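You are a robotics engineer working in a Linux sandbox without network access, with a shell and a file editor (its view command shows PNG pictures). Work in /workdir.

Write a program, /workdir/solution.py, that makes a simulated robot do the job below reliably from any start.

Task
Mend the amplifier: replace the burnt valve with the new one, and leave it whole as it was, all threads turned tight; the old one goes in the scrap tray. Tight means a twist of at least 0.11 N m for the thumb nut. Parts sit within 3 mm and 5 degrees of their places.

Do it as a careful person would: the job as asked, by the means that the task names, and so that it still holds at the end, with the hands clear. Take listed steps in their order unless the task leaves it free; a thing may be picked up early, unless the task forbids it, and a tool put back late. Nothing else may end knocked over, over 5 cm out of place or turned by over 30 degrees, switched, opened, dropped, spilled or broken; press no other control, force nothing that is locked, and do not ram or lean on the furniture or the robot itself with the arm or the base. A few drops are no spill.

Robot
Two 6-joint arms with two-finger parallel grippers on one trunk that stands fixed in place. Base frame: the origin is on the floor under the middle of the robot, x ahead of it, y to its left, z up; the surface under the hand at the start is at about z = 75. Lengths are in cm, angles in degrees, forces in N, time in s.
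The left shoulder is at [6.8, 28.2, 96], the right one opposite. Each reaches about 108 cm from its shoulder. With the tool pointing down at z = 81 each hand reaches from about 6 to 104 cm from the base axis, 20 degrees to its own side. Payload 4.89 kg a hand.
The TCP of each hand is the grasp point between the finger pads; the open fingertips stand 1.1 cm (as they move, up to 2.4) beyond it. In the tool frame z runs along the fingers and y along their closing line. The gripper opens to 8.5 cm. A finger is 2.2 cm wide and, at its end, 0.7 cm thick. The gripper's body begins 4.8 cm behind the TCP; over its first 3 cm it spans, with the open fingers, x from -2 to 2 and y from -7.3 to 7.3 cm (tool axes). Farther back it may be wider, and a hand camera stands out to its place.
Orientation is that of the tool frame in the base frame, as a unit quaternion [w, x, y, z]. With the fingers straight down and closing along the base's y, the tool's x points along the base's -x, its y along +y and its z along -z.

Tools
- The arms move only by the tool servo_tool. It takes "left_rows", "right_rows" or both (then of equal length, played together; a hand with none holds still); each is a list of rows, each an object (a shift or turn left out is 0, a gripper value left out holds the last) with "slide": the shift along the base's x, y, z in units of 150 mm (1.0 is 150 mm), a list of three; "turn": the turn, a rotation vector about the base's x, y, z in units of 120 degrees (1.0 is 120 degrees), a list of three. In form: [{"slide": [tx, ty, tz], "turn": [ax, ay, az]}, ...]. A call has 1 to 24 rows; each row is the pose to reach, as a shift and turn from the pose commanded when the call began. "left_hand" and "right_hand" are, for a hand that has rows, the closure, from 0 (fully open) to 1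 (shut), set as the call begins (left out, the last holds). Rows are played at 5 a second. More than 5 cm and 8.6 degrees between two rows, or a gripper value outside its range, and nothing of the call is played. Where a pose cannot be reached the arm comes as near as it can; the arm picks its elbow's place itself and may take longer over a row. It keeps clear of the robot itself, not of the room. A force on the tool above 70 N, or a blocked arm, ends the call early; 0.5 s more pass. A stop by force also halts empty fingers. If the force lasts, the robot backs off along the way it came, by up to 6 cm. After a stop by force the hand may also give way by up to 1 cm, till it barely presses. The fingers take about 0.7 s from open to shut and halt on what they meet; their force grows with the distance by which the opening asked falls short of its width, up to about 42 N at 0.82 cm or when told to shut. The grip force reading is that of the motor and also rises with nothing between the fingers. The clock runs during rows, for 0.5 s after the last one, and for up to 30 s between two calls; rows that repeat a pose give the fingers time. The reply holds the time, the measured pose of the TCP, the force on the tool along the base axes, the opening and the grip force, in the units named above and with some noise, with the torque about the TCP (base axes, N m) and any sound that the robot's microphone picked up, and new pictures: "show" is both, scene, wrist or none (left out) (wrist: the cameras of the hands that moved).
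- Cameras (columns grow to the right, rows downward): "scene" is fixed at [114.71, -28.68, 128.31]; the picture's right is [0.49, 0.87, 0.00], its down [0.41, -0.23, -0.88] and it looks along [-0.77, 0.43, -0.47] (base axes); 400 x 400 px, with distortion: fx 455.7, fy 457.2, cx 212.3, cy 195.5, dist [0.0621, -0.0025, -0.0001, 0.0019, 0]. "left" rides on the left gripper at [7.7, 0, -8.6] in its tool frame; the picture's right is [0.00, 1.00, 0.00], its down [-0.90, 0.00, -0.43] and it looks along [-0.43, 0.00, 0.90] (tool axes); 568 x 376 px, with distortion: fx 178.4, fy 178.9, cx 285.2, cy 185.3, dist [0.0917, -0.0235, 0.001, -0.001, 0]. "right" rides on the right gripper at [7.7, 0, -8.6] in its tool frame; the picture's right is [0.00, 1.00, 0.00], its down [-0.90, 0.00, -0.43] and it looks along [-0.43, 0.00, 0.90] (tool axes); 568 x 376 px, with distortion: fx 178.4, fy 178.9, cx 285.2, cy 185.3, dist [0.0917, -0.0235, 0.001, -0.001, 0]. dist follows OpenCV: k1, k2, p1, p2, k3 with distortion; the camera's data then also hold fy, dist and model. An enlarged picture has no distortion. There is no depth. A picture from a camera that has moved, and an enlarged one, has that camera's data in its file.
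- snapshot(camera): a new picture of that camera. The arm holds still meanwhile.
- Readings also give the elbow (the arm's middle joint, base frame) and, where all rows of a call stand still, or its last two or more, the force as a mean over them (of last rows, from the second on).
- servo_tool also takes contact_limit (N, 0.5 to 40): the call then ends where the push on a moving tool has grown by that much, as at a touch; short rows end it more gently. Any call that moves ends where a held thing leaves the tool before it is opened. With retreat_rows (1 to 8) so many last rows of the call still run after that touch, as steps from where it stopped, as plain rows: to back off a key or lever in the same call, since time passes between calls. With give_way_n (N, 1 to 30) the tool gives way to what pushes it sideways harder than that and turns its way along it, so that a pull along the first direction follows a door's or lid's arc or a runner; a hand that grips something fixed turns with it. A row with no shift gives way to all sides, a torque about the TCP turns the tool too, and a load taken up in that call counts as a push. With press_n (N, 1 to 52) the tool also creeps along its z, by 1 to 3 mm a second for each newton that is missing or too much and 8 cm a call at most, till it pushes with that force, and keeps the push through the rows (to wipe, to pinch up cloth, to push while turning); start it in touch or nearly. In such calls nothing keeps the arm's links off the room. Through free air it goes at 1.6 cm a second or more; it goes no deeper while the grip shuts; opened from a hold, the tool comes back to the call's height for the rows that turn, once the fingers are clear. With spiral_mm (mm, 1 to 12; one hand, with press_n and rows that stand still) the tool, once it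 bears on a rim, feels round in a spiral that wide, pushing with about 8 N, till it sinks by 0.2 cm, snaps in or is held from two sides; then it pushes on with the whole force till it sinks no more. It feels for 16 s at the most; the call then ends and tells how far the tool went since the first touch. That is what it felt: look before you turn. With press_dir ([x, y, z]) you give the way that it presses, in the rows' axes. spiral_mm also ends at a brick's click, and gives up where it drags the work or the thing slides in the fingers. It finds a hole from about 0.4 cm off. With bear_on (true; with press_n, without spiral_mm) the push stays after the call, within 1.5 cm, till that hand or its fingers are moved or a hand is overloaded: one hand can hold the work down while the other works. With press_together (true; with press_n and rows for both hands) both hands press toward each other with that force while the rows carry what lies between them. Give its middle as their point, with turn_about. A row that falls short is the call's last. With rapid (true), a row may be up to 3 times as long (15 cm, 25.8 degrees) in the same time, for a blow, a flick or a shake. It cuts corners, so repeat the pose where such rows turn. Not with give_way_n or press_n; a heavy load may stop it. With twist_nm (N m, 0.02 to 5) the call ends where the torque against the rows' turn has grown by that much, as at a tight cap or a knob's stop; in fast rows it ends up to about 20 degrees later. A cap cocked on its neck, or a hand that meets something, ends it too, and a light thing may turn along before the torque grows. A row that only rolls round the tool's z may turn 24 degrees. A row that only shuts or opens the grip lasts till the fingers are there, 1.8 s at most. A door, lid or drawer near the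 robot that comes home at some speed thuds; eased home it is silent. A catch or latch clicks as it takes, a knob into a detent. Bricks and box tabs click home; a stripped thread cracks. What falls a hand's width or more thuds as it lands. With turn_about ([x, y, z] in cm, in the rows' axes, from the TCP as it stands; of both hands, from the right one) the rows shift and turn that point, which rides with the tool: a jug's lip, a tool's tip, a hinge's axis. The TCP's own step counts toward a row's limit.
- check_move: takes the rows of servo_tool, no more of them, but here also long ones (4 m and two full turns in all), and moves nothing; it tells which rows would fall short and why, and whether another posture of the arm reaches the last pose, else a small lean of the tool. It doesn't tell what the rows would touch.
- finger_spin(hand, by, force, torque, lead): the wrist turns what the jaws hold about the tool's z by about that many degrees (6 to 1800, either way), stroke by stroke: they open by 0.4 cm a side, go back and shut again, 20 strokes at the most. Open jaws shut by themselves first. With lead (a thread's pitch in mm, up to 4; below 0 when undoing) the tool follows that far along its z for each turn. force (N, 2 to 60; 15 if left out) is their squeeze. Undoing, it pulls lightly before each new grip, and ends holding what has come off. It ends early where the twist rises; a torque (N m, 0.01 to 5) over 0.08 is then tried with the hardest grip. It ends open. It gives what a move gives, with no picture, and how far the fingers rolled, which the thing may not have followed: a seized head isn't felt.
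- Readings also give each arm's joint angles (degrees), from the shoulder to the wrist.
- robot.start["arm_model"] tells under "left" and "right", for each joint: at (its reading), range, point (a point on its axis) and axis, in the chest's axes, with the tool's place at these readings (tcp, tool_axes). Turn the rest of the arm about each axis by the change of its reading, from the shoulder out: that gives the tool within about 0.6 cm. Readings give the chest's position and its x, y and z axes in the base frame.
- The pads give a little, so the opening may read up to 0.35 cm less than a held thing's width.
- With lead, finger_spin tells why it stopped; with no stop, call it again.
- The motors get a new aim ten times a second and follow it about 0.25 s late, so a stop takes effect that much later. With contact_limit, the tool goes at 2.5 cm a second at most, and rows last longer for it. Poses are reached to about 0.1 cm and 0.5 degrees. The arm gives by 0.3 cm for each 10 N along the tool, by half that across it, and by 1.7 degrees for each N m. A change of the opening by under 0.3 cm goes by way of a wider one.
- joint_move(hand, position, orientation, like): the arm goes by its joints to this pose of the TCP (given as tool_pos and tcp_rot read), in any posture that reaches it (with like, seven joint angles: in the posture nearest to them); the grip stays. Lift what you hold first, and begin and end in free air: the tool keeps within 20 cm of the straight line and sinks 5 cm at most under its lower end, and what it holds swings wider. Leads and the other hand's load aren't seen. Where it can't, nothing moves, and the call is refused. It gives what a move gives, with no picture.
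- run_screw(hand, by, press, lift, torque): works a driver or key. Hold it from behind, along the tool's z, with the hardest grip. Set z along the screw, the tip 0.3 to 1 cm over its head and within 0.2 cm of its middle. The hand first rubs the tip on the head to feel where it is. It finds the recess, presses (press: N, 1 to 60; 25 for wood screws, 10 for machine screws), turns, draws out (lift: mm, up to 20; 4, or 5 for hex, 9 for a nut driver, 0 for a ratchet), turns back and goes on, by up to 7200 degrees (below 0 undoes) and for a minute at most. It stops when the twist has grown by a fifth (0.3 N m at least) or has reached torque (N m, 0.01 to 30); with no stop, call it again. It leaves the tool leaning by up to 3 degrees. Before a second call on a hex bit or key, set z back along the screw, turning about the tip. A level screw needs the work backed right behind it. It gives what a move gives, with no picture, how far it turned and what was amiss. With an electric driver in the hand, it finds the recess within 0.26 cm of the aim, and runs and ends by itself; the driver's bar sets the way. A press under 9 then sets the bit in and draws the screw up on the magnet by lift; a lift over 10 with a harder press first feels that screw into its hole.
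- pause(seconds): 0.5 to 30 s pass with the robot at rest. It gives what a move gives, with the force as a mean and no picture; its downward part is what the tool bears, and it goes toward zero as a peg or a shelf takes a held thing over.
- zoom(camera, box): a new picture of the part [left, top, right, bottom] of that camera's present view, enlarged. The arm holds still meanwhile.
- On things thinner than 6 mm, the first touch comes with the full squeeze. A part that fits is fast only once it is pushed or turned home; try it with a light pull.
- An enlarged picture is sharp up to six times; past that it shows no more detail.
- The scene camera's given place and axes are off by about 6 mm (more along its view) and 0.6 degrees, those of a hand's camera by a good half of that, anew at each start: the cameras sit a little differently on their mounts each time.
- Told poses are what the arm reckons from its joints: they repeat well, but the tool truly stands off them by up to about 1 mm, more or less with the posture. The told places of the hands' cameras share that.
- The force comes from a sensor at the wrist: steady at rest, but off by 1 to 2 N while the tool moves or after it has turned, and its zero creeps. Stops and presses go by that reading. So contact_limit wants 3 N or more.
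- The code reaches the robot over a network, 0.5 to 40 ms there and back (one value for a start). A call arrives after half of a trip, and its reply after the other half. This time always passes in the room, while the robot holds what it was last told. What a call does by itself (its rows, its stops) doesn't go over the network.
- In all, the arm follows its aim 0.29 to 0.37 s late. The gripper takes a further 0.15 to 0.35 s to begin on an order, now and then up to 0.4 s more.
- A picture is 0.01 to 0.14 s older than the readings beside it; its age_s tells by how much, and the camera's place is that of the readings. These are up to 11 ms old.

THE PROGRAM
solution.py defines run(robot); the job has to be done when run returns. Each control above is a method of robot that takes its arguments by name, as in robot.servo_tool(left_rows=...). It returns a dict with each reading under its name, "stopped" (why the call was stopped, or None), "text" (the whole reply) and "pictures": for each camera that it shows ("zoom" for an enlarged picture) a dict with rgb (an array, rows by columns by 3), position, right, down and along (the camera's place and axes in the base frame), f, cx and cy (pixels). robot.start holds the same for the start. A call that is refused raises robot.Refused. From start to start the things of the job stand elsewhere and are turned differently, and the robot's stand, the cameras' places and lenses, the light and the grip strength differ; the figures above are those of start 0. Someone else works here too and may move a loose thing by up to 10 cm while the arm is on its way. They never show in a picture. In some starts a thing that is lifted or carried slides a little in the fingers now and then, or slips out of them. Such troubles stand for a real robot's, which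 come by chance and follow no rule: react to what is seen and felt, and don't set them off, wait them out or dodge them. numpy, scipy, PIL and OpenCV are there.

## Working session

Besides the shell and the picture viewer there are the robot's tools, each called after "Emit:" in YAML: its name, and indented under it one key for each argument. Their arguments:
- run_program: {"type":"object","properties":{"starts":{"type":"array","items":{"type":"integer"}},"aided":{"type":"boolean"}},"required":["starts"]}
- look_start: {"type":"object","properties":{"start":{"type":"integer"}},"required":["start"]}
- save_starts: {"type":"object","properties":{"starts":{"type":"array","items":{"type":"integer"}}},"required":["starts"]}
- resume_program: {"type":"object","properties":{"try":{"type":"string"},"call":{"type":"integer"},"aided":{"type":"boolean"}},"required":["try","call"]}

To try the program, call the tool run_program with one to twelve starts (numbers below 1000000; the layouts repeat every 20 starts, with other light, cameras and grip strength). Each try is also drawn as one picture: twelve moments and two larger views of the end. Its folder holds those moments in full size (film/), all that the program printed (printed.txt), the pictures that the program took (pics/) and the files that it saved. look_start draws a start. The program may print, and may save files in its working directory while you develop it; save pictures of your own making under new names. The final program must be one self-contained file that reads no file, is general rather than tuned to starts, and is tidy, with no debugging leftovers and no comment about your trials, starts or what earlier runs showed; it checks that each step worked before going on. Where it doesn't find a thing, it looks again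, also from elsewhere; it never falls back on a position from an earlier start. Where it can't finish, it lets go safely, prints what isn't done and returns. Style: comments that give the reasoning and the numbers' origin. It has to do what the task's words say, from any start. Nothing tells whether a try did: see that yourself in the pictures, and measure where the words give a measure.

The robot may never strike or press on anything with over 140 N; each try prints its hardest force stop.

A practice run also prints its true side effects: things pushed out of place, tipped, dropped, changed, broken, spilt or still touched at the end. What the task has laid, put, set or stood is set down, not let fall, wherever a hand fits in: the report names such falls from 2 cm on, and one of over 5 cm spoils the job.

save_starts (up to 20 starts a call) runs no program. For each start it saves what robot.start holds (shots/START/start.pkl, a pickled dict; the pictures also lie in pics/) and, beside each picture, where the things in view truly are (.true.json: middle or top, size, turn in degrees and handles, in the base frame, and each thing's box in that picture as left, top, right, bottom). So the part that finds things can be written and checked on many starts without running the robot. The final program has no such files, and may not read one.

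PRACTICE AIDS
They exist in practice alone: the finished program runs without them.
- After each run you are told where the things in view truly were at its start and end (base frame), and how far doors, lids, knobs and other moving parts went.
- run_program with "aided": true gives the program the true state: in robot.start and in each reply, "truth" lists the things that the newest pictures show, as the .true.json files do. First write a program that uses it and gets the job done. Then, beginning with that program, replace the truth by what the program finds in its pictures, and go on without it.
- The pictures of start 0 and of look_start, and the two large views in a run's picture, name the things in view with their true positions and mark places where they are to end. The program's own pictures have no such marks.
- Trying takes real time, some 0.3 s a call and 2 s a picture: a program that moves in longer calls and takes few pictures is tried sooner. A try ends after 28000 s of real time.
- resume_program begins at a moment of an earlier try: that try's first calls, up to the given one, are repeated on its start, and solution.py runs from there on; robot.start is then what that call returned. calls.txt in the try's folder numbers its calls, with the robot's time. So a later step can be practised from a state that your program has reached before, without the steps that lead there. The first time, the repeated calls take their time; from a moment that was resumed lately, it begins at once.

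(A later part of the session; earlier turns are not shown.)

View /workdir/view/m.png

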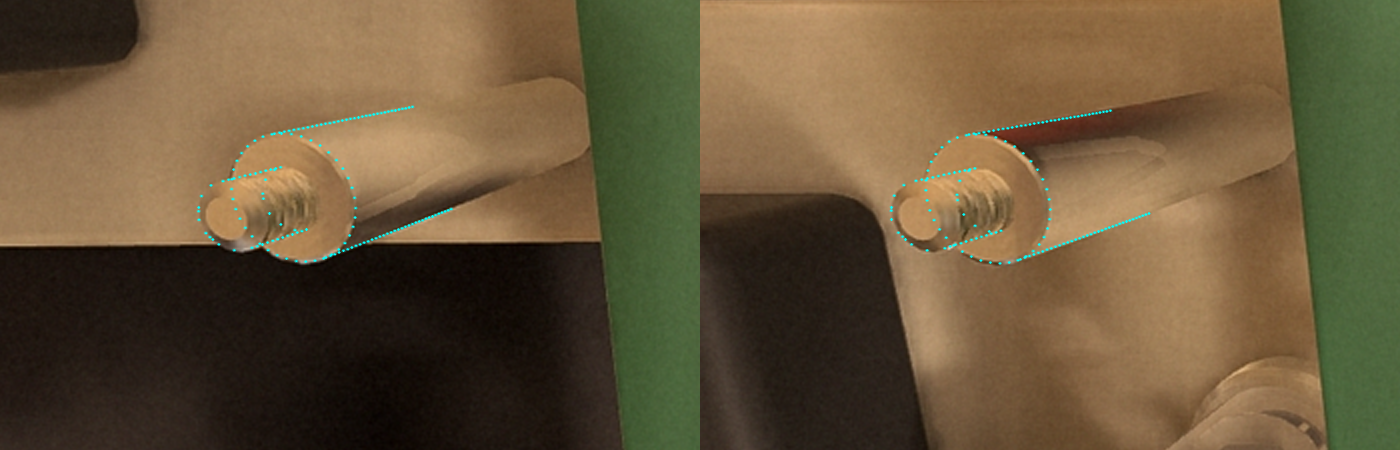

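```bash
cd /workdir && ls && ls src dev && wc -l src/* && cat mk.sh && cat src/a_geom.py src/b_shapes.py
```

```text
dev
mk.sh
pics
runs
shots
solution.py
src
start0
view
dev:
base.py
dbg.py
ev.sh
ex1.py
ex2.py
ex3.py
lay.py
lg.py
log.py
models.py
mont.py
mounts.pkl
show.py
t1.py
t10.py
t11.py
t12.py
t13.py
t2.py
t3.py
t4.py
t5.py
t6.py
t7.py
t8.py
t9.py
trace.py
vis.py
x1.py
x2.py

src:
a_geom.py
b_shapes.py
c_things.py
d_vision.py
e_arm.py
f_stock.py
g_job.py
   74 src/a_geom.py
   71 src/b_shapes.py
   91 src/c_things.py
  217 src/d_vision.py
  157 src/e_arm.py
  219 src/f_stock.py
  354 src/g_job.py
 1183 total
#!/bin/sh
# mk.sh: with tracing (and an experiment file, if given); mk.sh final: the program alone
cd /workdir
if [ "$1" = final ]; then cat src/*.py > solution.py; else cat src/*.py dev/trace.py $1 > solution.py; fi
python -c "import solution" && wc -l solution.py
import itertools
import math

import cv2
import numpy as np
from scipy.optimize import least_squares
from scipy.spatial import cKDTree
from scipy.spatial.transform import Rotation

X, Y, Z = np.eye(3)


def unit(v):
    return v / np.maximum(np.linalg.norm(v, axis=-1, keepdims=True), 1e-9)


def wrap(degrees):
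    return (degrees + 180) % 360 - 180


def turn(degrees):
    """Rotation matrix of a rotation vector in degrees."""
    return Rotation.from_rotvec(np.array(degrees, float), degrees=True).as_matrix()


def angle(a, b):
    return math.degrees(math.acos(np.clip(unit(a) @ unit(b), -1, 1)))


def heading(v):
    return math.degrees(math.atan2(v[1], v[0]))


def level(v, z=0.0):
    return np.array([v[0], v[1], z])


def span(a, b):
    """Horizontal distance."""
    return math.hypot(a[0] - b[0], a[1] - b[1])


class Pose:
    def __init__(self, t=(0, 0, 0), R=np.eye(3)):
        self.t, self.R = np.array(t, float), R

    def __call__(self, points):
        return np.asarray(points, float) @ self.R.T + self.t

    def __matmul__(self, other):
        return Pose(self(other.t), self.R @ other.R)

    def __add__(self, shift):
        return Pose(self.t + shift, self.R)

    def inverse(self):
        return Pose(-self.R.T @ self.t, self.R.T)

    def nudged(self, q):
        """Shifted by q[:3] and turned about its own origin by q[3:], in the outer axes."""
        return Pose(self.t + q[:3], turn(q[3:]) @ self.R)

    def way_to(self, other):
        return np.r_[other.t - self.t, Rotation.from_matrix(other.R @ self.R.T).as_rotvec(degrees=True)]

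    @property
    def yaw(self):
        return heading(self.R[:, 0])

    @property
    def tilt(self):
        return angle(self.R[:, 2], Z)


# ---------------------------------------------------------------- shapes

class Shape:
    """Points on the edges of a faceted body: place, direction, the normals of the two faces
    that meet there, and whether the edge shows even when both faces do (a crease)."""

    def __init__(self, *pieces):
        rows = np.vstack(pieces)
        self.place, self.run, self.face_a, self.face_b = np.split(rows[:, :12], 4, axis=1)
        self.crease = rows[:, 12] > 0

    def contour(self, eye):
        """The points that show as edges from eye, and the normals of their planes of sight."""
        sight = eye - self.place
        a, b = (sight * self.face_a).sum(1) > 0, (sight * self.face_b).sum(1) > 0
        shows = (a != b) | (self.crease & a & b)
        normal = unit(np.cross(self.run[shows], sight[shows]))
        return self.place[shows], normal


def edge(start, end, face_a, face_b, gap, crease=False):
    start, end = np.array(start, float), np.array(end, float)
    n = max(1, round(np.linalg.norm(end - start) / gap))
    places = start + np.outer((np.arange(n) + 0.5) / n, end - start)
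    return np.c_[places, np.tile(np.r_[unit(end - start), face_a, face_b, crease], (n, 1))]


def rim(half_x, half_y, z, face, gap, at=(0, 0), hollow=False):
    """The four edges round a level rectangular face, or round a hole in it."""
    centre, rows = np.r_[at, z], []
    for out, along in ((half_x * X, half_y * Y), (half_y * Y, half_x * X)):
        for side in (out, -out):
            wall = unit(-side if hollow else side)
            rows.append(edge(centre + side - along, centre + side + along, face, wall, gap, crease=hollow))
    return np.vstack(rows)


def lathe(profile, creases=(), gap=0.2, facets=40):
    """A turned body. The profile lists (radius, height) with the material on its left."""
    profile = np.array(profile, float)
    slope = unit(np.diff(profile, axis=0))
    normal = np.c_[slope[:, 1], -slope[:, 0]]
    half = math.pi / facets

    def place(rz, a):
        return np.array([rz[0] * math.cos(a), rz[0] * math.sin(a), rz[1]])

    rows = []
    for k, a in enumerate(np.arange(facets) * 2 * half):
        for i in range(1, len(profile) - 1):
            if k % max(1, round(gap / (2 * half * profile[i, 0]))) == 0:
                rows.append(np.r_[place(profile[i], a), place((1, 0), a + math.pi / 2),
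                                  place(normal[i - 1], a), place(normal[i], a), i in creases])
        for i in np.flatnonzero(abs(normal[:, 0]) > 0.3):
            rows.append(edge(place(profile[i], a), place(profile[i + 1], a),
                             place(normal[i], a - half), place(normal[i], a + half), gap))
    return np.vstack(rows)


def shifted(rows, by):
    return rows + np.r_[by, np.zeros(10)]


def block(low, high, gap):
    (x0, y0, z0), (x1, y1, z1) = low, high
    at, half = ((x0 + x1) / 2, (y0 + y1) / 2), ((x1 - x0) / 2, (y1 - y0) / 2)
    uprights = [edge((x, y, z0), (x, y, z1), a * X, b * Y, gap)
                for x, a in ((x0, -1), (x1, 1)) for y, b in ((y0, -1), (y1, 1))]
    return np.vstack([rim(*half, z0, -Z, gap, at), rim(*half, z1, Z, gap, at), *uprights])
```

```bash
cd /workdir && cat src/c_things.py src/d_vision.py
```

```text
# ---------------------------------------------------------------- the things of the job
# Sizes were measured by fitting these shapes to enlarged pictures. Each thing's origin is the
# middle of its foot. The amplifier's lies on the bench under the socket, x to the back.

STUD_AT = 8.5 * Y
HOLE = lathe([(0.6, 1.5), (0.32, 1.5), (0.32, 1.2)], creases=[1], gap=0.12)
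GUARD = Shape(rim(2.2, 10, 1.5, Z, 0.35), shifted(HOLE, STUD_AT), shifted(HOLE, -STUD_AT),
              *(edge((x, -10, 0), (x, 10, 0), np.sign(x) * X, -Z, 0.35) for x in (-2.2, 2.2)),
              *(rim(1.4, 0.2, 1.5, Z, 0.6, (0, 1.2 * k), hollow=True) for k in range(-5, 6)))
NUT = Shape(lathe([(0, 0), (1.07, 0), (1.07, 1.48), (0, 1.48)], creases=[2], gap=0.17))
CAN = Shape(lathe([(0, 0), (1.44, 0), (1.44, 6.8), (1.3, 7.02), (0.51, 7.02), (0.51, 6.8)],
                  creases=[3, 4], gap=0.25))
GLASS = lathe([(0, 0.6), (0.85, 0.6), (1.04, 0.78), (1.04, 4.47), (0.92, 4.9), (0.62, 5.2), (0.2, 5.33),
               (0, 5.33)], creases=[3])
BURNT = Shape(GLASS)
CLEAR_GLASS = np.vstack([GLASS, lathe([(0, 1.75), (0.93, 1.75), (0.93, 1.8)])])
VALVE = Shape(CLEAR_GLASS)
SEATED_VALVE = Shape(shifted(CLEAR_GLASS, 4.3 * Z))
SOCKET = Shape(lathe([(1.24, 4.2), (1.24, 4.81), (0.63, 4.81), (0.63, 4.2)], creases=[1, 2], gap=0.15))
STUD = Shape(lathe([(0.25, 13.1), (0.25, 13.68), (0.16, 13.89), (0, 13.89)], gap=0.05))
TRAY = Shape(rim(5.5, 4.25, 2.8, Z, 0.4), rim(5.2, 3.95, 2.8, Z, 0.4, hollow=True), rim(5.4, 4.15, 0, -Z, 0.4))
# Chassis and transformers, then power valves and posts, as (lowest corner, highest corner).
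CHASSIS = [((-3.23, -9.97, 0.2), (9.26, 9.97, 4.15)), ((4.96, 1.37, 4.15), (8.71, 7.64, 8.3)),
           ((4.96, -7.64, 4.15), (8.71, -1.37, 8.3))]
UPRIGHTS = [((-r, y - r, 4.15), (r, y + r, top)) for y, r, top in
            ((4.4, 1.2, 11.8), (-4.4, 1.2, 11.8), (8.5, 0.5, 13.9), (-8.5, 0.5, 13.9))]
TRAY_BOXES = [((-5.5, -4.25, 0), (5.5, 4.25, 0.4)),
              *(((x, -4.25, 0), (x + 0.3, 4.25, 2.8)) for x in (-5.5, 5.2)),
              *(((-5.5, y, 0), (5.5, y + 0.3, 2.8)) for y in (-4.25, 3.95))]
AMPLIFIER = Shape(*(block(low, high, 0.4) for low, high in CHASSIS))

BENCH = 75.0   # as the task tells it; the guard's height then gives it exactly
# Tints as lowest hue, highest hue and least saturation. Guard, nuts and tray show hues of about
# 95, 37 and 7 degrees; the mat, at 25, is told from the last two by its saturation of under 0.5.
GREEN, YELLOW, RED = (65, 160, 0.2), (28, 65, 0.5), (-20, 17, 0.55)


class Thing:
    """size: half width, half length and height. sure: the least agreement that proves it is there.
    hold: the height of the point that is gripped, and how far that point lies beyond the TCP.
    home: where it belongs, in the amplifier's frame."""

    def __init__(self, name, shape, size, sure, tint=None, hold=None, home=None, boxes=None):
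        self.name, self.shape, self.sure, self.tint, self.hold = name, shape, sure, tint, hold
        self.radius, self.half_length, self.height = size
        self.boxes = np.array(boxes or [((-size[0], -size[1], 0), size)], float)
        self.extent = math.hypot(max(size[:2]), self.height / 2)
        self.round = self.radius == self.half_length
        self.home = home and Pose(home)
        self.pose = None
        self.fitted = False      # it sits at its home
        self.lost = False        # pose only tells where it was last

    def middle(self, pose=None):
        return (pose or self.pose)(self.height / 2 * Z)

    def corners(self):
        return np.array(list(itertools.product(*zip(self.boxes[:, 0].min(0), self.boxes[:, 1].max(0)))))

    def gap(self, points):
        """Distance of the points from it."""
        inner = self.pose.inverse()(points)[:, None]
        outside = np.maximum(0, np.maximum(self.boxes[:, 0] - inner, inner - self.boxes[:, 1]))
        return np.linalg.norm(outside, axis=2).min(1)

    def top(self, points):
        """Height of its upper face over the points, 0 beside it."""
        inner = self.pose.inverse()(points)[:, None, :2]
        over = ((inner >= self.boxes[:, 0, :2]) & (inner <= self.boxes[:, 1, :2])).all(2)
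        return (over * (self.boxes[:, 1, 2] + self.pose.t[2])).max(1)

    def depth(self, R):
        """How far its lowest point lies under its middle when it is turned by R."""
        if self.round:
            return self.height / 2 * abs(R[2, 2]) + self.radius * math.hypot(R[2, 0], R[2, 1])
        return abs(R[2]) @ (self.radius, self.half_length, self.height / 2)

    def stances(self):
        """The ways in which it may rest on a level surface, near enough for a search."""
        if not self.round:
            # It looks the same from either end, and keeps the end that it had.
            swing = min(10, 50 / self.half_length)
            return [turn(((self.pose.yaw if self.pose else 0) + yaw) * Z) for yaw in np.arange(-90, 90, swing)]
        lying = [turn(yaw * Z) @ turn(90 * Y) for yaw in range(0, 360, 12)]
        return [np.eye(3), turn(180 * Y), *lying]

    def resting(self, R):
        """Its pose when, turned by R, it rests on a level surface with its middle over the origin."""
        return Pose(self.depth(R) * Z - self.height / 2 * R[:, 2], R)


# ---------------------------------------------------------------- seeing

def camera_pose(picture):
    axes = np.column_stack([picture['right'], picture['down'], picture['along']])
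    return Pose(picture['position'], Rotation.from_matrix(axes).as_matrix())


class View:
    """A picture without distortion, and the camera's pose."""

    def __init__(self, picture, mount=None):
        self.rgb = np.ascontiguousarray(picture['rgb'])
        self.f, self.centre = picture['f'], np.array([picture['cx'], picture['cy']])
        self.told = camera_pose(picture)
        self.camera = self.told @ (mount or Pose())
        self.open = np.ones(self.rgb.shape[:2], np.uint8)
        # In logarithms an edge is as strong in the shade as in the light; the
        # added 25 grey levels keep the grain of dark places from counting.
        self.tone = np.log(self.rgb.astype(np.float32) + 25)
        self.smooth = cv2.GaussianBlur(self.rgb.astype(np.float32) / 100, (0, 0), 0.9)
        self.fields = {}

    def project(self, points, camera=None):
        camera = camera or self.camera
        p = (points - camera.t) @ camera.R
        return self.f * p[..., :2] / np.maximum(p[..., 2:], 0.5) + self.centre

    def scale(self, point):
        """Pixels to the centimetre there."""
        return self.f / max((point - self.camera.t) @ self.camera.R[:, 2], 0.5)

    def hide(self, points):
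        cv2.fillConvexPoly(self.open, cv2.convexHull(np.round(self.project(points)).astype(np.int32)), 0)

    def sample(self, image, uv, how=cv2.INTER_LINEAR):
        uv = np.asarray(uv, np.float32)
        return cv2.remap(image, uv[..., 0], uv[..., 1], how)

    def pick(self, image, points):
        """The image's values at the pixels of these points, 0 outside."""
        column, row = np.round(self.project(points)).astype(int).T
        inside = (column >= 0) & (column < image.shape[1]) & (row >= 0) & (row < image.shape[0])
        return (image[row * inside, column * inside].T * inside).T

    def shows(self, uv):
        """Which of these pixels lie in the picture and are not hidden by the hand."""
        return self.sample(self.open, np.reshape(uv, (-1, 1, 2)), cv2.INTER_NEAREST)[:, 0] > 0

    def contour(self, shape, pose):
        """The shape's edge points (in its own frame), their pixels and their normals in the picture."""
        points, normals = shape.contour(pose.inverse()(self.camera.t))
        return points, self.project(pose(points)), unit((normals @ pose.R.T @ self.camera.R)[:, :2])

    def field(self, blur):
        """Cosine and sine of twice the direction of the edge at each pixel, faded where it is faint."""
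        blur = round(max(blur, 1.0))
        if blur not in self.fields:
            soft = cv2.GaussianBlur(self.tone, (0, 0), blur)
            gx, gy = (cv2.Sobel(soft, -1, *order) * blur / 8 for order in ((1, 0), (0, 1)))
            xx, yy, xy = (gx * gx).sum(2), (gy * gy).sum(2), (gx * gy).sum(2)
            field = np.dstack([xx - yy, 2 * xy]) / (xx + yy + FAINT ** 2)[..., None]
            self.fields[blur] = field * self.open[..., None]
        return self.fields[blur]

    def agreement(self, shape, pose, shifts=np.zeros((1, 3)), slack=0.0):
        """For each shift of the pose, how well the picture's edges follow the shape's: about
        0 for chance and 1 at best. Edges may be off by slack (cm)."""
        points, _, normals = self.contour(shape, pose)
        twice = np.c_[normals[:, 0] ** 2 - normals[:, 1] ** 2, 2 * normals[:, 0] * normals[:, 1]]
        uv = self.project(pose(points) + shifts[:, None])
        found = self.sample(self.field(slack * self.scale(pose.t)), uv)
        shown = self.sample(self.open, uv, cv2.INTER_NEAREST).sum(1)
        # A body of which little shows must not win with that little.
        return (found * twice).sum((1, 2)) / np.maximum(shown, 0.6 * len(points))

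    def matches(self, shape, pose, reach):
        """For each edge point, the edge of the picture that lies within reach (pixels) across it."""
        points, uv, normals = self.contour(shape, pose)
        steps = np.arange(-reach - 1, reach + 1.01, 0.5)
        line = self.sample(self.smooth, uv[:, None] + steps[:, None] * normals[:, None])
        slope = np.linalg.norm(line[:, 2:] - line[:, :-2], axis=2)
        before, here, after = slope[:, :-2], slope[:, 1:-1], slope[:, 2:]
        steps = steps[2:-2]
        peaks = (here >= before) & (here > after) & (here > FAINT / 2)
        best = (peaks * np.sqrt(here) * (1 - 0.6 * (steps / reach) ** 2)).argmax(1)
        at = np.arange(len(points)), best
        bend = np.minimum(before[at] - 2 * here[at] + after[at], -1e-6)
        offset = steps[best] + np.clip(0.25 * (before[at] - after[at]) / bend, -0.25, 0.25)
        margin = (reach + 1) * normals
        good = peaks[at] & self.shows(uv + margin) & self.shows(uv - margin)
        weight = here[at] / np.hypot(here[at], FAINT)
        return points[good], (uv + offset[:, None] * normals)[good], (normals * weight[:, None])[good]

    def tinted(self, tint, points):
        """The share of the picture within half a centimetre of each point that has this tint."""
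        hue, saturation, _ = cv2.split(cv2.cvtColor(self.smooth, cv2.COLOR_RGB2HSV))
        alike = (wrap(hue) > tint[0]) & (wrap(hue) < tint[1]) & (saturation > tint[2])
        soft = cv2.GaussianBlur(np.float32(alike * self.open), (0, 0), min(0.5 * self.scale(points.mean(0)), 9))
        return self.pick(soft, points)

    def bare(self, tone):
        """Where the picture shows the bench, whose tone is given: its colour, no brighter, no edge."""
        off = cv2.GaussianBlur(self.tone, (0, 0), 1.5) - tone
        light = off.mean(2)
        colour = np.linalg.norm(off - light[..., None], axis=2)
        edges = np.linalg.norm(self.field(1.5), axis=2)
        alike = (colour < 0.13) & (light < 0.45) & (light > -0.8) & (edges < 0.85) & (self.open > 0)
        return cv2.erode(np.uint8(alike), np.ones((5, 5), np.uint8), borderValue=0)


FAINT = 0.04   # slope of the tone per pixel: twice that of the grain
PIXEL = 0.7    # how far a matched edge may miss before it counts for less
HELD = 1e-3    # as a spread: this coordinate is not free


def solve(misses, start, spread):
    """Least squares in which wrong matches fade out; spread is the doubt about each unknown."""
    def scaled(q):
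        m = misses(q * spread) / PIXEL
        return np.r_[np.sign(m) * np.sqrt(np.log1p(m * m)), q]
    return least_squares(scaled, start / spread, method='lm', x_scale=1.0, max_nfev=200).x * spread


def fit(views, shape, guess, spread, frame=Pose(), reaches=(5, 3, 2)):
    """The pose near guess that lays the shape's edges on those of the pictures, and the agreement.
    Guess, result and spread (3 shifts, 3 turns) are in the given frame."""
    spread, q = np.array(spread, float), np.zeros(6)
    for reach in reaches:
        pairs = [(view, *view.matches(shape, frame @ guess.nudged(q), reach)) for view in views]

        def misses(q):
            pose = frame @ guess.nudged(q)
            return np.concatenate([((view.project(pose(p)) - uv) * n).sum(1) for view, p, uv, n in pairs])
        q = solve(misses, q, spread)
    pose = guess.nudged(q)
    return pose, float(np.mean([view.agreement(shape, frame @ pose)[0] for view in views]))


def lattice(radius, step, axes=(X, Y)):
    ticks = np.arange(-round(radius / step), round(radius / step) + 1) * step
    shifts = np.array(list(itertools.product(ticks, repeat=len(axes)))) @ np.array(axes)
    return shifts[np.linalg.norm(shifts, axis=1) <= radius + 1e-6]


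def search(views, shape, poses, shifts, step):
    """The best of the given poses, each tried at each of the shifts, which lie step apart."""
    scores = np.array([np.mean([view.agreement(shape, pose, shifts, 0.6 * step) for view in views], axis=0)
                       for pose in poses])
    which, where = np.unravel_index(scores.argmax(), scores.shape)
    return poses[which] + shifts[where]


def turned(thing, pose, axes, steps):
    """The pose turned about the thing's middle, in steps that move its ends by 0.15 cm."""
    swing, middle = math.degrees(0.15 / thing.extent), thing.middle(pose)
    return [Pose(middle, turn(way)) @ (pose + -middle) for way in lattice(steps * swing, swing, axes)]


def fit_mount(views, shape, guess):
    """The camera's error on its mount and the level shape's pose that best explain all the views."""
    pairs = []
    for view in views:
        pose = search([view], shape, [guess], lattice(1.5, 0.1), 0.1)
        pose, _ = fit([view], shape, pose, (0.3, 0.3, 0.4, 0.5, 0.5, 1), reaches=(7, 5, 3, 2))
        pairs.append((view, *view.matches(shape, pose, 2)))

    def misses(q):
        mount, pose = Pose().nudged(q[:6]), guess.nudged(q[6:])
        return np.concatenate([((view.project(pose(p), view.told @ mount) - uv) * n).sum(1)
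                               for view, p, uv, n in pairs])

    # The task gives the mount's error as about 0.35 cm and 0.35 degrees.
    spread = np.array([0.4, 0.4, 0.4, 0.4, 0.4, 0.4, 1, 1, 1, HELD, HELD, 3])
    q = least_squares(lambda q: np.r_[misses(q), q / spread], np.zeros(12)).x
    for _ in range(3):
        q = solve(misses, q, spread)
        mount, pose = Pose().nudged(q[:6]), guess.nudged(q[6:])
        for view in views:
            view.camera = view.told @ mount
        pairs = [(view, *view.matches(shape, pose, 2)) for view in views]
    return mount, pose, np.mean([view.agreement(shape, pose) for view in views])


def scan(views, thing, places, stances, step, keep=6):
    """The likeliest poses of the thing, resting on one of the places in one of the stances."""
    if thing.tint:
        middles = places + thing.height / 2 * Z
        places = places[np.max([view.tinted(thing.tint, middles) for view in views], axis=0) > 0.3]
    # The outline changes with the line of sight, so it is worked out anew for each tile of 6 cm.
    tiles = np.round(places[:, 0] / 6) * 1000 + np.round(places[:, 1] / 6)
    found = []
    for tile in np.unique(tiles):
        spots = places[tiles == tile]
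        centre = spots.mean(0)
        near = [view for view in views if view.pick(view.open, spots).any()]
        best = (0, None)
        for stance in stances if near else ():
            pose = thing.resting(stance) + centre
            scores = [view.agreement(thing.shape, pose, spots - centre, 0.6 * step) for view in near]
            scores = np.sort(scores, axis=0)[-3:].sum(0) / 3
            if scores.max() > best[0]:
                best = scores.max(), pose + (spots[scores.argmax()] - centre)
        found.append(best)
    return [pose for score, pose in sorted(found, key=lambda pair: -pair[0])[:keep] if score > thing.sure / 3]


def carve(views, places):
    """The points up to 7 cm over the places that no picture shows to be empty. A point is empty
    if the bare bench is seen through it. What lies beyond the bench's edge counts as taken."""
    points = np.concatenate([places + height * Z for height in (0.3, 1.5, 3, 5, 7)])
    taken = np.ones(len(points), bool)
    tones = np.concatenate([view.pick(view.tone, places)[view.pick(view.open, places) > 0] for view in views])
    for view in views:
        taken &= view.pick(view.bare(np.median(tones, axis=0)), points) == 0
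    return points[np.cumprod(taken.reshape(5, -1), axis=0).ravel() > 0]
```

```bash
cd /workdir && cat src/e_arm.py src/f_stock.py
```

```text
# ---------------------------------------------------------------- an arm

class Setback(Exception):
    """Something went wrong that another try may put right."""


def hand_at(place, yaw=0.0, lean=0.0):
    """A hand that points down. At yaw 0 its camera is on the robot's side; lean lifts the camera."""
    return Pose(place, turn(yaw * Z) @ turn(lean * Y) @ np.diag([-1.0, 1.0, -1.0]))


def fingertip(opening):
    """How far the fingertips stand beyond the TCP: from 1.1 when open to 2.4 when nearly shut."""
    return 2.4 - 1.3 * ((opening - 1) / 7.5) ** 2


def hand_parts(opening):
    """Pads, knuckles, links, body and camera, each as the corners of its far and its near face."""
    tip, pad = fingertip(opening), opening / 2

    def face(half_x, y0, y1, z, x=0.0):
        return [(x - half_x, y0, z), (x + half_x, y0, z), (x + half_x, y1, z), (x - half_x, y1, z)]

    finger = np.array([[face(1.1, pad, pad + 0.75, tip), face(1.1, pad, pad + 0.75, tip - 3.8)],
                       [face(0.9, pad + 0.5, pad + 1.2, tip - 2.2), face(1.6, pad, pad + 2.4, tip - 4.2)],
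                       [face(1.9, pad, pad + 2.4, tip - 4.3), face(1.9, 1.0, 4.6 + opening / 3, -7.2)]])
    body = [face(3.2, -3.5, 3.5, -7.6), face(4.2, -4.2, 4.2, -18)]
    camera = [face(3.3, -3, 3, -7.2, 7.0), face(3.3, -3, 3, -12, 7.0)]
    return np.concatenate([finger, finger * (1, -1, 1), [body, camera]])


class Arm:
    def __init__(self, robot, side):
        self.robot, self.side = robot, side
        self.sign = 1 if side == 'left' else -1
        self.shoulder = np.add(robot.start['chest position'], robot.start['arm_model'][side]['point'][0])
        self.lens = robot.start['pictures'][side]
        self.read(robot.start)
        self.camera = self.pose.inverse() @ camera_pose(self.lens)
        self.mount = None        # the true camera in the frame of the told one, once measured
        self.load = None         # the thing in the fingers
        self.held = None         # its pose in the tool frame

    def read(self, reply):
        w, x, y, z = reply[f'{self.side}_tcp_rot']
        self.pose = Pose(reply[f'{self.side}_tool_pos'], Rotation.from_quat([x, y, z, w]).as_matrix())
        self.opening = reply[f'{self.side}_width']
        self.twist = reply[f'{self.side}_ft_torque'][2]
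        self.stopped = reply['stopped'] or ''
        self.told = reply['text']

    def posture(self, pose):
        """The reach that the arm has to spare at this pose, and the angle of its last joint.
        By the arm's model the wrist lies 24.2 behind the TCP and 13.3 beside the arm's plane,
        on a link of 10 from the forearm's end, which reaches 81.7 from the shoulder."""
        along = pose.R[:, 2]
        wrist = pose.t - 24.2 * along - self.shoulder
        plane = heading(wrist) + self.sign * math.degrees(math.asin(13.3 / math.hypot(*wrist[:2])))
        normal = turn(plane * Z) @ Y
        link = unit(np.cross(along, normal))
        spare = 81.7 - np.linalg.norm(wrist + self.sign * 13.3 * normal - 10 * link)
        return spare, math.degrees(math.atan2(-pose.R[:, 1] @ link, -pose.R[:, 0] @ link))

    def reaches(self, pose):
        spare, wrist = self.posture(pose)
        return spare > 0.2 and abs(wrist) < 168     # the last joint ends at 175

    def within_reach(self, pose):
        """The pose drawn in toward the shoulder as far as need be, for a look from nearby."""
        while self.posture(pose)[0] < 2:
            pose = pose + unit(level(self.shoulder - pose.t))
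        return pose

    def play(self, rows, opening=None, **options):
        """Rows are shifts and turns from where the hand is, so no error adds up from call to call."""
        options[f'{self.side}_rows'] = [{'slide': (row[:3] / 15).tolist(), 'turn': (row[3:] / 120).tolist()}
                                        for row in rows]
        if opening is not None:
            options[f'{self.side}_hand'] = 1 - opening / 8.5
        self.read(self.robot.servo_tool(**options))
        self.check_load()

    def check_load(self):
        """The pads give by 0.35 at most, so a smaller opening means that the fingers are empty."""
        if self.load and self.opening < 2 * self.load.radius - 0.5:
            thing = self.let_go()
            thing.lost = True
            raise Setback(f'the {thing.name} slipped out of the fingers')

    def let_go(self):
        thing, self.load = self.load, None
        thing.pose = self.pose @ self.held
        return thing

    def jaws(self, opening):
        self.play([np.zeros(6)], opening)

    def expect_no_stop(self):
        if self.stopped:
            raise Setback(f'a move was stopped: {self.stopped}')

    def move(self, goal, opening=None, pace=2.5):
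        """Through free air, eased at both ends, which makes the middle rows 1.5 times the mean."""
        way = self.pose.way_to(goal)
        count = math.ceil(max(np.linalg.norm(way[:3]) / pace, np.linalg.norm(way[3:]) / 5.5, 1))
        if count > 22:
            self.move(self.pose.nudged(way / 2), opening, pace)
            return self.move(goal, None, pace)
        self.play(np.outer(eased(count), way), opening)
        self.expect_no_stop()

    def roll(self, degrees):
        """About the tool's own axis, counterclockwise seen from above; such rows may turn 24 degrees."""
        way = np.r_[0, 0, 0, -degrees * self.pose.R[:, 2]]
        self.play(np.outer(eased(max(1, math.ceil(abs(degrees) / 15.5))), way))
        self.expect_no_stop()

    def spin(self, **orders):
        self.read(self.robot.finger_spin(hand=self.side, **orders))

    def feel(self, goal, force=3.5, pace=0.5):
        """Toward the goal until the push has grown by force. Tells whether it did."""
        while True:
            way = self.pose.way_to(goal)
            count = math.ceil(max(np.linalg.norm(way[:3]) / pace, np.linalg.norm(way[3:]) / 2, 1))
            self.play(np.outer(np.arange(1, min(count, 24) + 1) / count, way), contact_limit=force)
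            if 'as much as was asked' in self.stopped:
                return True
            self.expect_no_stop()
            if count <= 24:
                return False

    def look(self, point, radius, past_load=True):
        """An enlarged picture of what lies within radius of the point, with the hand masked out."""
        lens, (rows, columns) = self.lens, self.lens['rgb'].shape[:2]
        seen = (self.pose @ self.camera).inverse()(point)
        depth = max(seen[2], 1.0)
        slope = seen[:2] / depth
        pixel = lens['f'] * slope * (1 + lens['dist'][0] * min(slope @ slope, 1)) + (lens['cx'], lens['cy'])
        size = np.array([columns, rows])
        half = size / 2 * np.clip(2 * lens['f'] * radius / depth / rows, 1 / 6, 1)
        pixel = np.clip(pixel, half, size - half)
        reply = self.robot.zoom(camera=self.side, box=np.r_[pixel - half, pixel + half].astype(int).tolist())
        view = View(reply['pictures']['zoom'], self.mount)
        for part in hand_parts(self.opening)[:-2]:
            view.hide(self.pose(part.reshape(-1, 3)))
        if self.load and past_load:
            view.hide((self.pose @ self.held)(self.load.corners()))
        return view


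def eased(count):
    """Shares of a way that begin and end slowly; the last is repeated so that the arm has settled."""
    share = np.minimum(np.arange(1, count + 2) / count, 1)
    return share * share * (3 - 2 * share)


# ---------------------------------------------------------------- finding things

class Failure(Exception):
    """The job cannot be finished."""


class Workplace:
    """What stands on the bench and where, and the arm that is at work."""

    def __init__(self, robot):
        self.arms = [Arm(robot, 'left'), Arm(robot, 'right')]
        self.arm = None
        self.bench = BENCH
        self.clutter = None
        self.amplifier = Thing('amplifier', AMPLIFIER, (6.3, 10, 8.3), 0.4, boxes=CHASSIS + UPRIGHTS)
        self.tray = Thing('scrap tray', TRAY, (5.5, 4.25, 2.8), 0.45, RED, boxes=TRAY_BOXES)
        self.guard = Thing('guard', GUARD, (2.2, 10, 1.5), 0.45, GREEN, hold=(0.75, 1.65), home=(0, 0, 11.5))
        self.nuts = [Thing(f'{side} nut', NUT, (1.07, 1.07, 1.48), 0.5, YELLOW, hold=(0.74, 1.86), home=(0, y, 13))
                     for side, y in (('left', 8.5), ('right', -8.5))]
        self.can = Thing('can', CAN, (1.44, 1.44, 7.02), 0.5, hold=(5.4, 1.6), home=(0, 0, 4.2))
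        self.burnt = Thing('burnt valve', BURNT, (1.04, 1.04, 5.33), 0.35, hold=(3.5, 1.85), home=(0, 0, 4.3))
        self.valve = Thing('new valve', VALVE, (1.04, 1.04, 5.33), 0.5, hold=(3.5, 1.85), home=(0, 0, 4.3))
        self.parts = [*self.nuts, self.guard, self.can, self.burnt, self.valve]
        for part in self.parts:
            part.fitted = part is not self.valve

    def standing(self, but=None):
        """The things whose places are known."""
        return [thing for thing in (self.amplifier, self.tray, *self.parts)
                if thing.pose and not thing.lost and thing is not but and thing is not self.arm.load]

    def place_amplifier(self, pose):
        self.amplifier.pose = pose
        for part in self.parts:
            if part.fitted:
                part.pose = pose @ part.home

    # ---- getting about

    def clear_height(self):
        """The TCP's height at which fingers and load pass 1.5 over the thumb nuts."""
        arm = self.arm
        hang = np.linalg.norm(arm.held.t) if arm.load else 0
        return self.bench + 16 + max(2.5, hang)

    def rise(self):
        arm, height = self.arm, self.clear_height()
        if arm.pose.t[2] < height - 0.3:
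            arm.move(Pose(level(arm.pose.t, height), arm.pose.R))

    def travel(self, goal, opening=None):
        """Over everything to the place above the goal, or to the goal if that is higher."""
        arm = self.arm
        self.rise()
        goal = Pose(level(goal.t, max(goal.t[2], self.clear_height())), goal.R)
        # Rolling first by the joint's own angles never takes it through its end stop.
        roll = arm.posture(goal)[1] - arm.posture(arm.pose)[1]
        if abs(roll) > 40:
            arm.roll(roll)
        arm.move(goal, opening)

    def retire(self, arm):
        """Up and back to the arm's own side, out of the other's way."""
        self.arm = arm
        self.travel(hand_at(level(arm.shoulder, self.bench + 35) + (34, -6 * arm.sign, 0)))

    def look_round(self, point, radius, height, turns=(-115, 0, 115)):
        """Pictures from three sides: the camera stands 7.7 off the hand's axis, so a roll takes it round."""
        arm = self.arm
        if arm.posture(arm.pose)[1] > 0:
            turns = turns[::-1]
        over = arm.within_reach(hand_at(level(point, max(self.bench + height, self.clear_height()))))
        straight = -arm.posture(over)[1]
        views = []
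        for yaw in turns:
            self.travel(hand_at(over.t, straight + yaw))
            views.append(arm.look(point, radius))
        return views

    def calibrate(self, guess):
        """Measures how the camera sits on its mount, and with it the guard's pose, from pictures of the
        guard. Rolls tell the mount's shifts from its turns, leans its depth, and a step aside its roll."""
        arm, views, middle = self.arm, [], self.guard.middle(guess)
        for yaw, lean, step in ((-90, 0, 0), (0, 20, 0), (0, -20, 0), (0, 0, 12), (90, 0, 0)):
            hand = hand_at(middle, guess.yaw + yaw, lean)
            hand = Pose(hand((-3, step * arm.sign, -12)), hand.R)
            self.travel(arm.within_reach(hand))
            views.append(arm.look(middle, 11))
        mount, pose, agreement = fit_mount(views, GUARD, guess)
        if agreement < self.guard.sure:
            return None
        arm.mount = mount
        return pose

    def choose_arm(self, *hands):
        """Keeps the arm that is at work if it reaches these poses, else changes to the better one."""
        def spare(arm):
            return min(arm.posture(hand)[0] for hand in hands)
        best = max(self.arms, key=spare)
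        if spare(self.arm) < 0.2 and best is not self.arm:
            self.retire(self.arm)
            self.arm = best
        if self.arm.mount is None and not self.calibrate(self.guard.pose):
            raise Setback('the guard did not show well enough to check the camera on')

    # ---- looking

    def take_stock(self):
        """Finds everything before anything is taken apart. The green guard is the easiest to tell."""
        for arm in reversed(self.arms):
            self.retire(arm)
        self.find_guard()
        views = self.survey()
        for thing in (self.tray, self.valve):
            self.find(thing, views)

    def find_guard(self):
        # The middle of what both arms reach first, then the places round it.
        for place in ((68, 8), (68, 38), (68, -22), (45, 20), (45, -10)):
            centre = level(place, self.bench + 11.5)
            views = self.look_round(centre, 22, 33)
            for guess in scan(views, self.guard, centre + lattice(26, 0.5), self.guard.stances(), 0.5, keep=2):
                pose = self.calibrate(guess)
                if pose:
                    self.bench = pose.t[2] - self.guard.home.t[2]
                    return self.place_amplifier(self.facing(pose @ self.guard.home.inverse(), views))
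        raise Failure('the amplifier was not found')

    def facing(self, pose, views):
        """The guard is alike at both ends; the chassis tells which way the amplifier faces."""
        return max((pose, pose @ Pose(R=turn(180 * Z))),
                   key=lambda way: sum(view.agreement(AMPLIFIER, way, slack=0.3)[0] for view in views))

    def work_area(self, step, ahead=0):
        """Places on the bench round the amplifier, with more room on the working arm's side."""
        places = lattice(46, step)
        return self.amplifier.pose.t + places[abs(places[:, 0]) < 18] + (1 + ahead, 8 * self.arm.sign, 0)

    def survey(self, ahead=0):
        """Pictures of the work area from three stations; they also tell where the bench is free."""
        centre = self.work_area(1, ahead).mean(0)
        views = [view for y in (-24, 0, 24) for view in self.look_round(centre + y * self.arm.sign * Y, 18, 25)]
        if not ahead:
            points = carve(views, self.work_area(0.5))
            known = np.min([thing.gap(points) for thing in self.standing()], axis=0) < 1.5
            self.clutter = cKDTree(points[~known])
        return views

    def supports(self, thing, places):
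        """The places raised to whatever the thing could rest on there."""
        heights = np.max([other.top(places) for other in self.standing(but=thing)], axis=0)
        on_top = places.copy()
        on_top[:, 2] = np.maximum(heights, self.bench)
        if not thing.home:
            return places
        # A part may also have fallen back to its home, wholly or in part.
        home = self.amplifier.pose(thing.home.t)
        return np.concatenate([on_top, *(home + lattice(0.6, 0.2) + z * Z for z in (0, 0.4, 0.8, 1.2))])

    def find(self, thing, views=None):
        """Looks round the place where it was last, then over the whole work area, then farther off."""
        step = 0.3 if thing.round else 0.5
        thing.lost = True
        for ahead in (None, 0, 14, -14):
            if ahead is None and thing.pose:
                centre = level(thing.middle(), self.bench)
                views, places = self.look_round(centre + 4 * Z, 14, 24), centre + lattice(14, step)
            else:
                views, places = views if ahead is None else self.survey(ahead), self.work_area(step, ahead or 0)
            for guess in scan(views, thing, self.supports(thing, places), thing.stances(), step, keep=4):
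                if self.inspect(thing, guess):
                    return
        raise Failure(f'the {thing.name} was not found')

    def inspect(self, thing, guess):
        """Measures the thing's pose from three sides, if it is near the guess."""
        views = self.look_round(thing.middle(guess), thing.extent + 2, 0)
        pose = guess
        for _ in range(2):
            axes = pose.R.T[[0, 1 if thing.round else 2]]
            pose = search(views, thing.shape, turned(thing, pose, axes, 3), lattice(0.5, 0.1, (X, Y, Z)), 0.1)
        pose, agreement = fit(views, thing.shape, pose, (0.2, 0.2, 0.2, 3, 3, 3))
        if math.radians(pose.tilt) * thing.extent < 0.2:
            pose, agreement = fit(views, thing.shape, Pose(pose.t, turn(pose.yaw * Z)), (0.2, 0.2, 0.2, HELD, HELD, 1))
        taken = any(other.gap(thing.middle(pose)[None])[0] == 0 for other in self.standing(but=thing)
                    if other.round and not other.fitted)
        if agreement < thing.sure or taken:
            return False
        thing.pose, thing.lost = pose, False
        if thing is self.amplifier:
            self.place_amplifier(Pose(level(pose.t, self.bench), turn(pose.yaw * Z)))
        return True

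    def glance(self, thing):
        """One picture from where the hand is, to see that the thing is still there, and just where."""
        views = [self.arm.look(thing.middle(), thing.extent + 1.5)]
        upright = thing.round and thing.pose.tilt % 180 < 10
        pose = search(views, thing.shape, [thing.pose], lattice(1.4, 0.07), 0.07)
        pose, agreement = fit(views, thing.shape, pose, (0.2, 0.2, HELD, HELD, HELD, HELD if upright else 2))
        if agreement < 0.8 * thing.sure:
            thing.lost = True
            raise Setback(f'the {thing.name} is not where it was')
        thing.pose = pose

    def sight(self, shape, offset, height, hand):
        """Where a feature of the amplifier is, seen past the load with the hand turned as it will work.
        Told poses are off by up to 0.1 with the posture; a look from the same posture cancels that."""
        arm, pose = self.arm, self.amplifier.pose + self.amplifier.pose.R @ offset
        aside = (5, 0, 0) if arm.load.round else (6, 6 * np.sign(hand.R[:, 1] @ (hand.t - arm.shoulder)), 0)
        self.travel(arm.within_reach(Pose(pose.t - hand.R @ aside, hand.R)))
        views = [arm.look(pose(height * Z), 3)]
        pose = search(views, shape, [pose], lattice(0.6, 0.03), 0.03)
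        pose, agreement = fit(views, shape, pose, (0.1, 0.1, HELD, HELD, HELD, HELD), reaches=(3, 2))
        if agreement < 0.35:
            self.amplifier.lost = True
            raise Setback('the amplifier is not where it was')
        return pose.t
```

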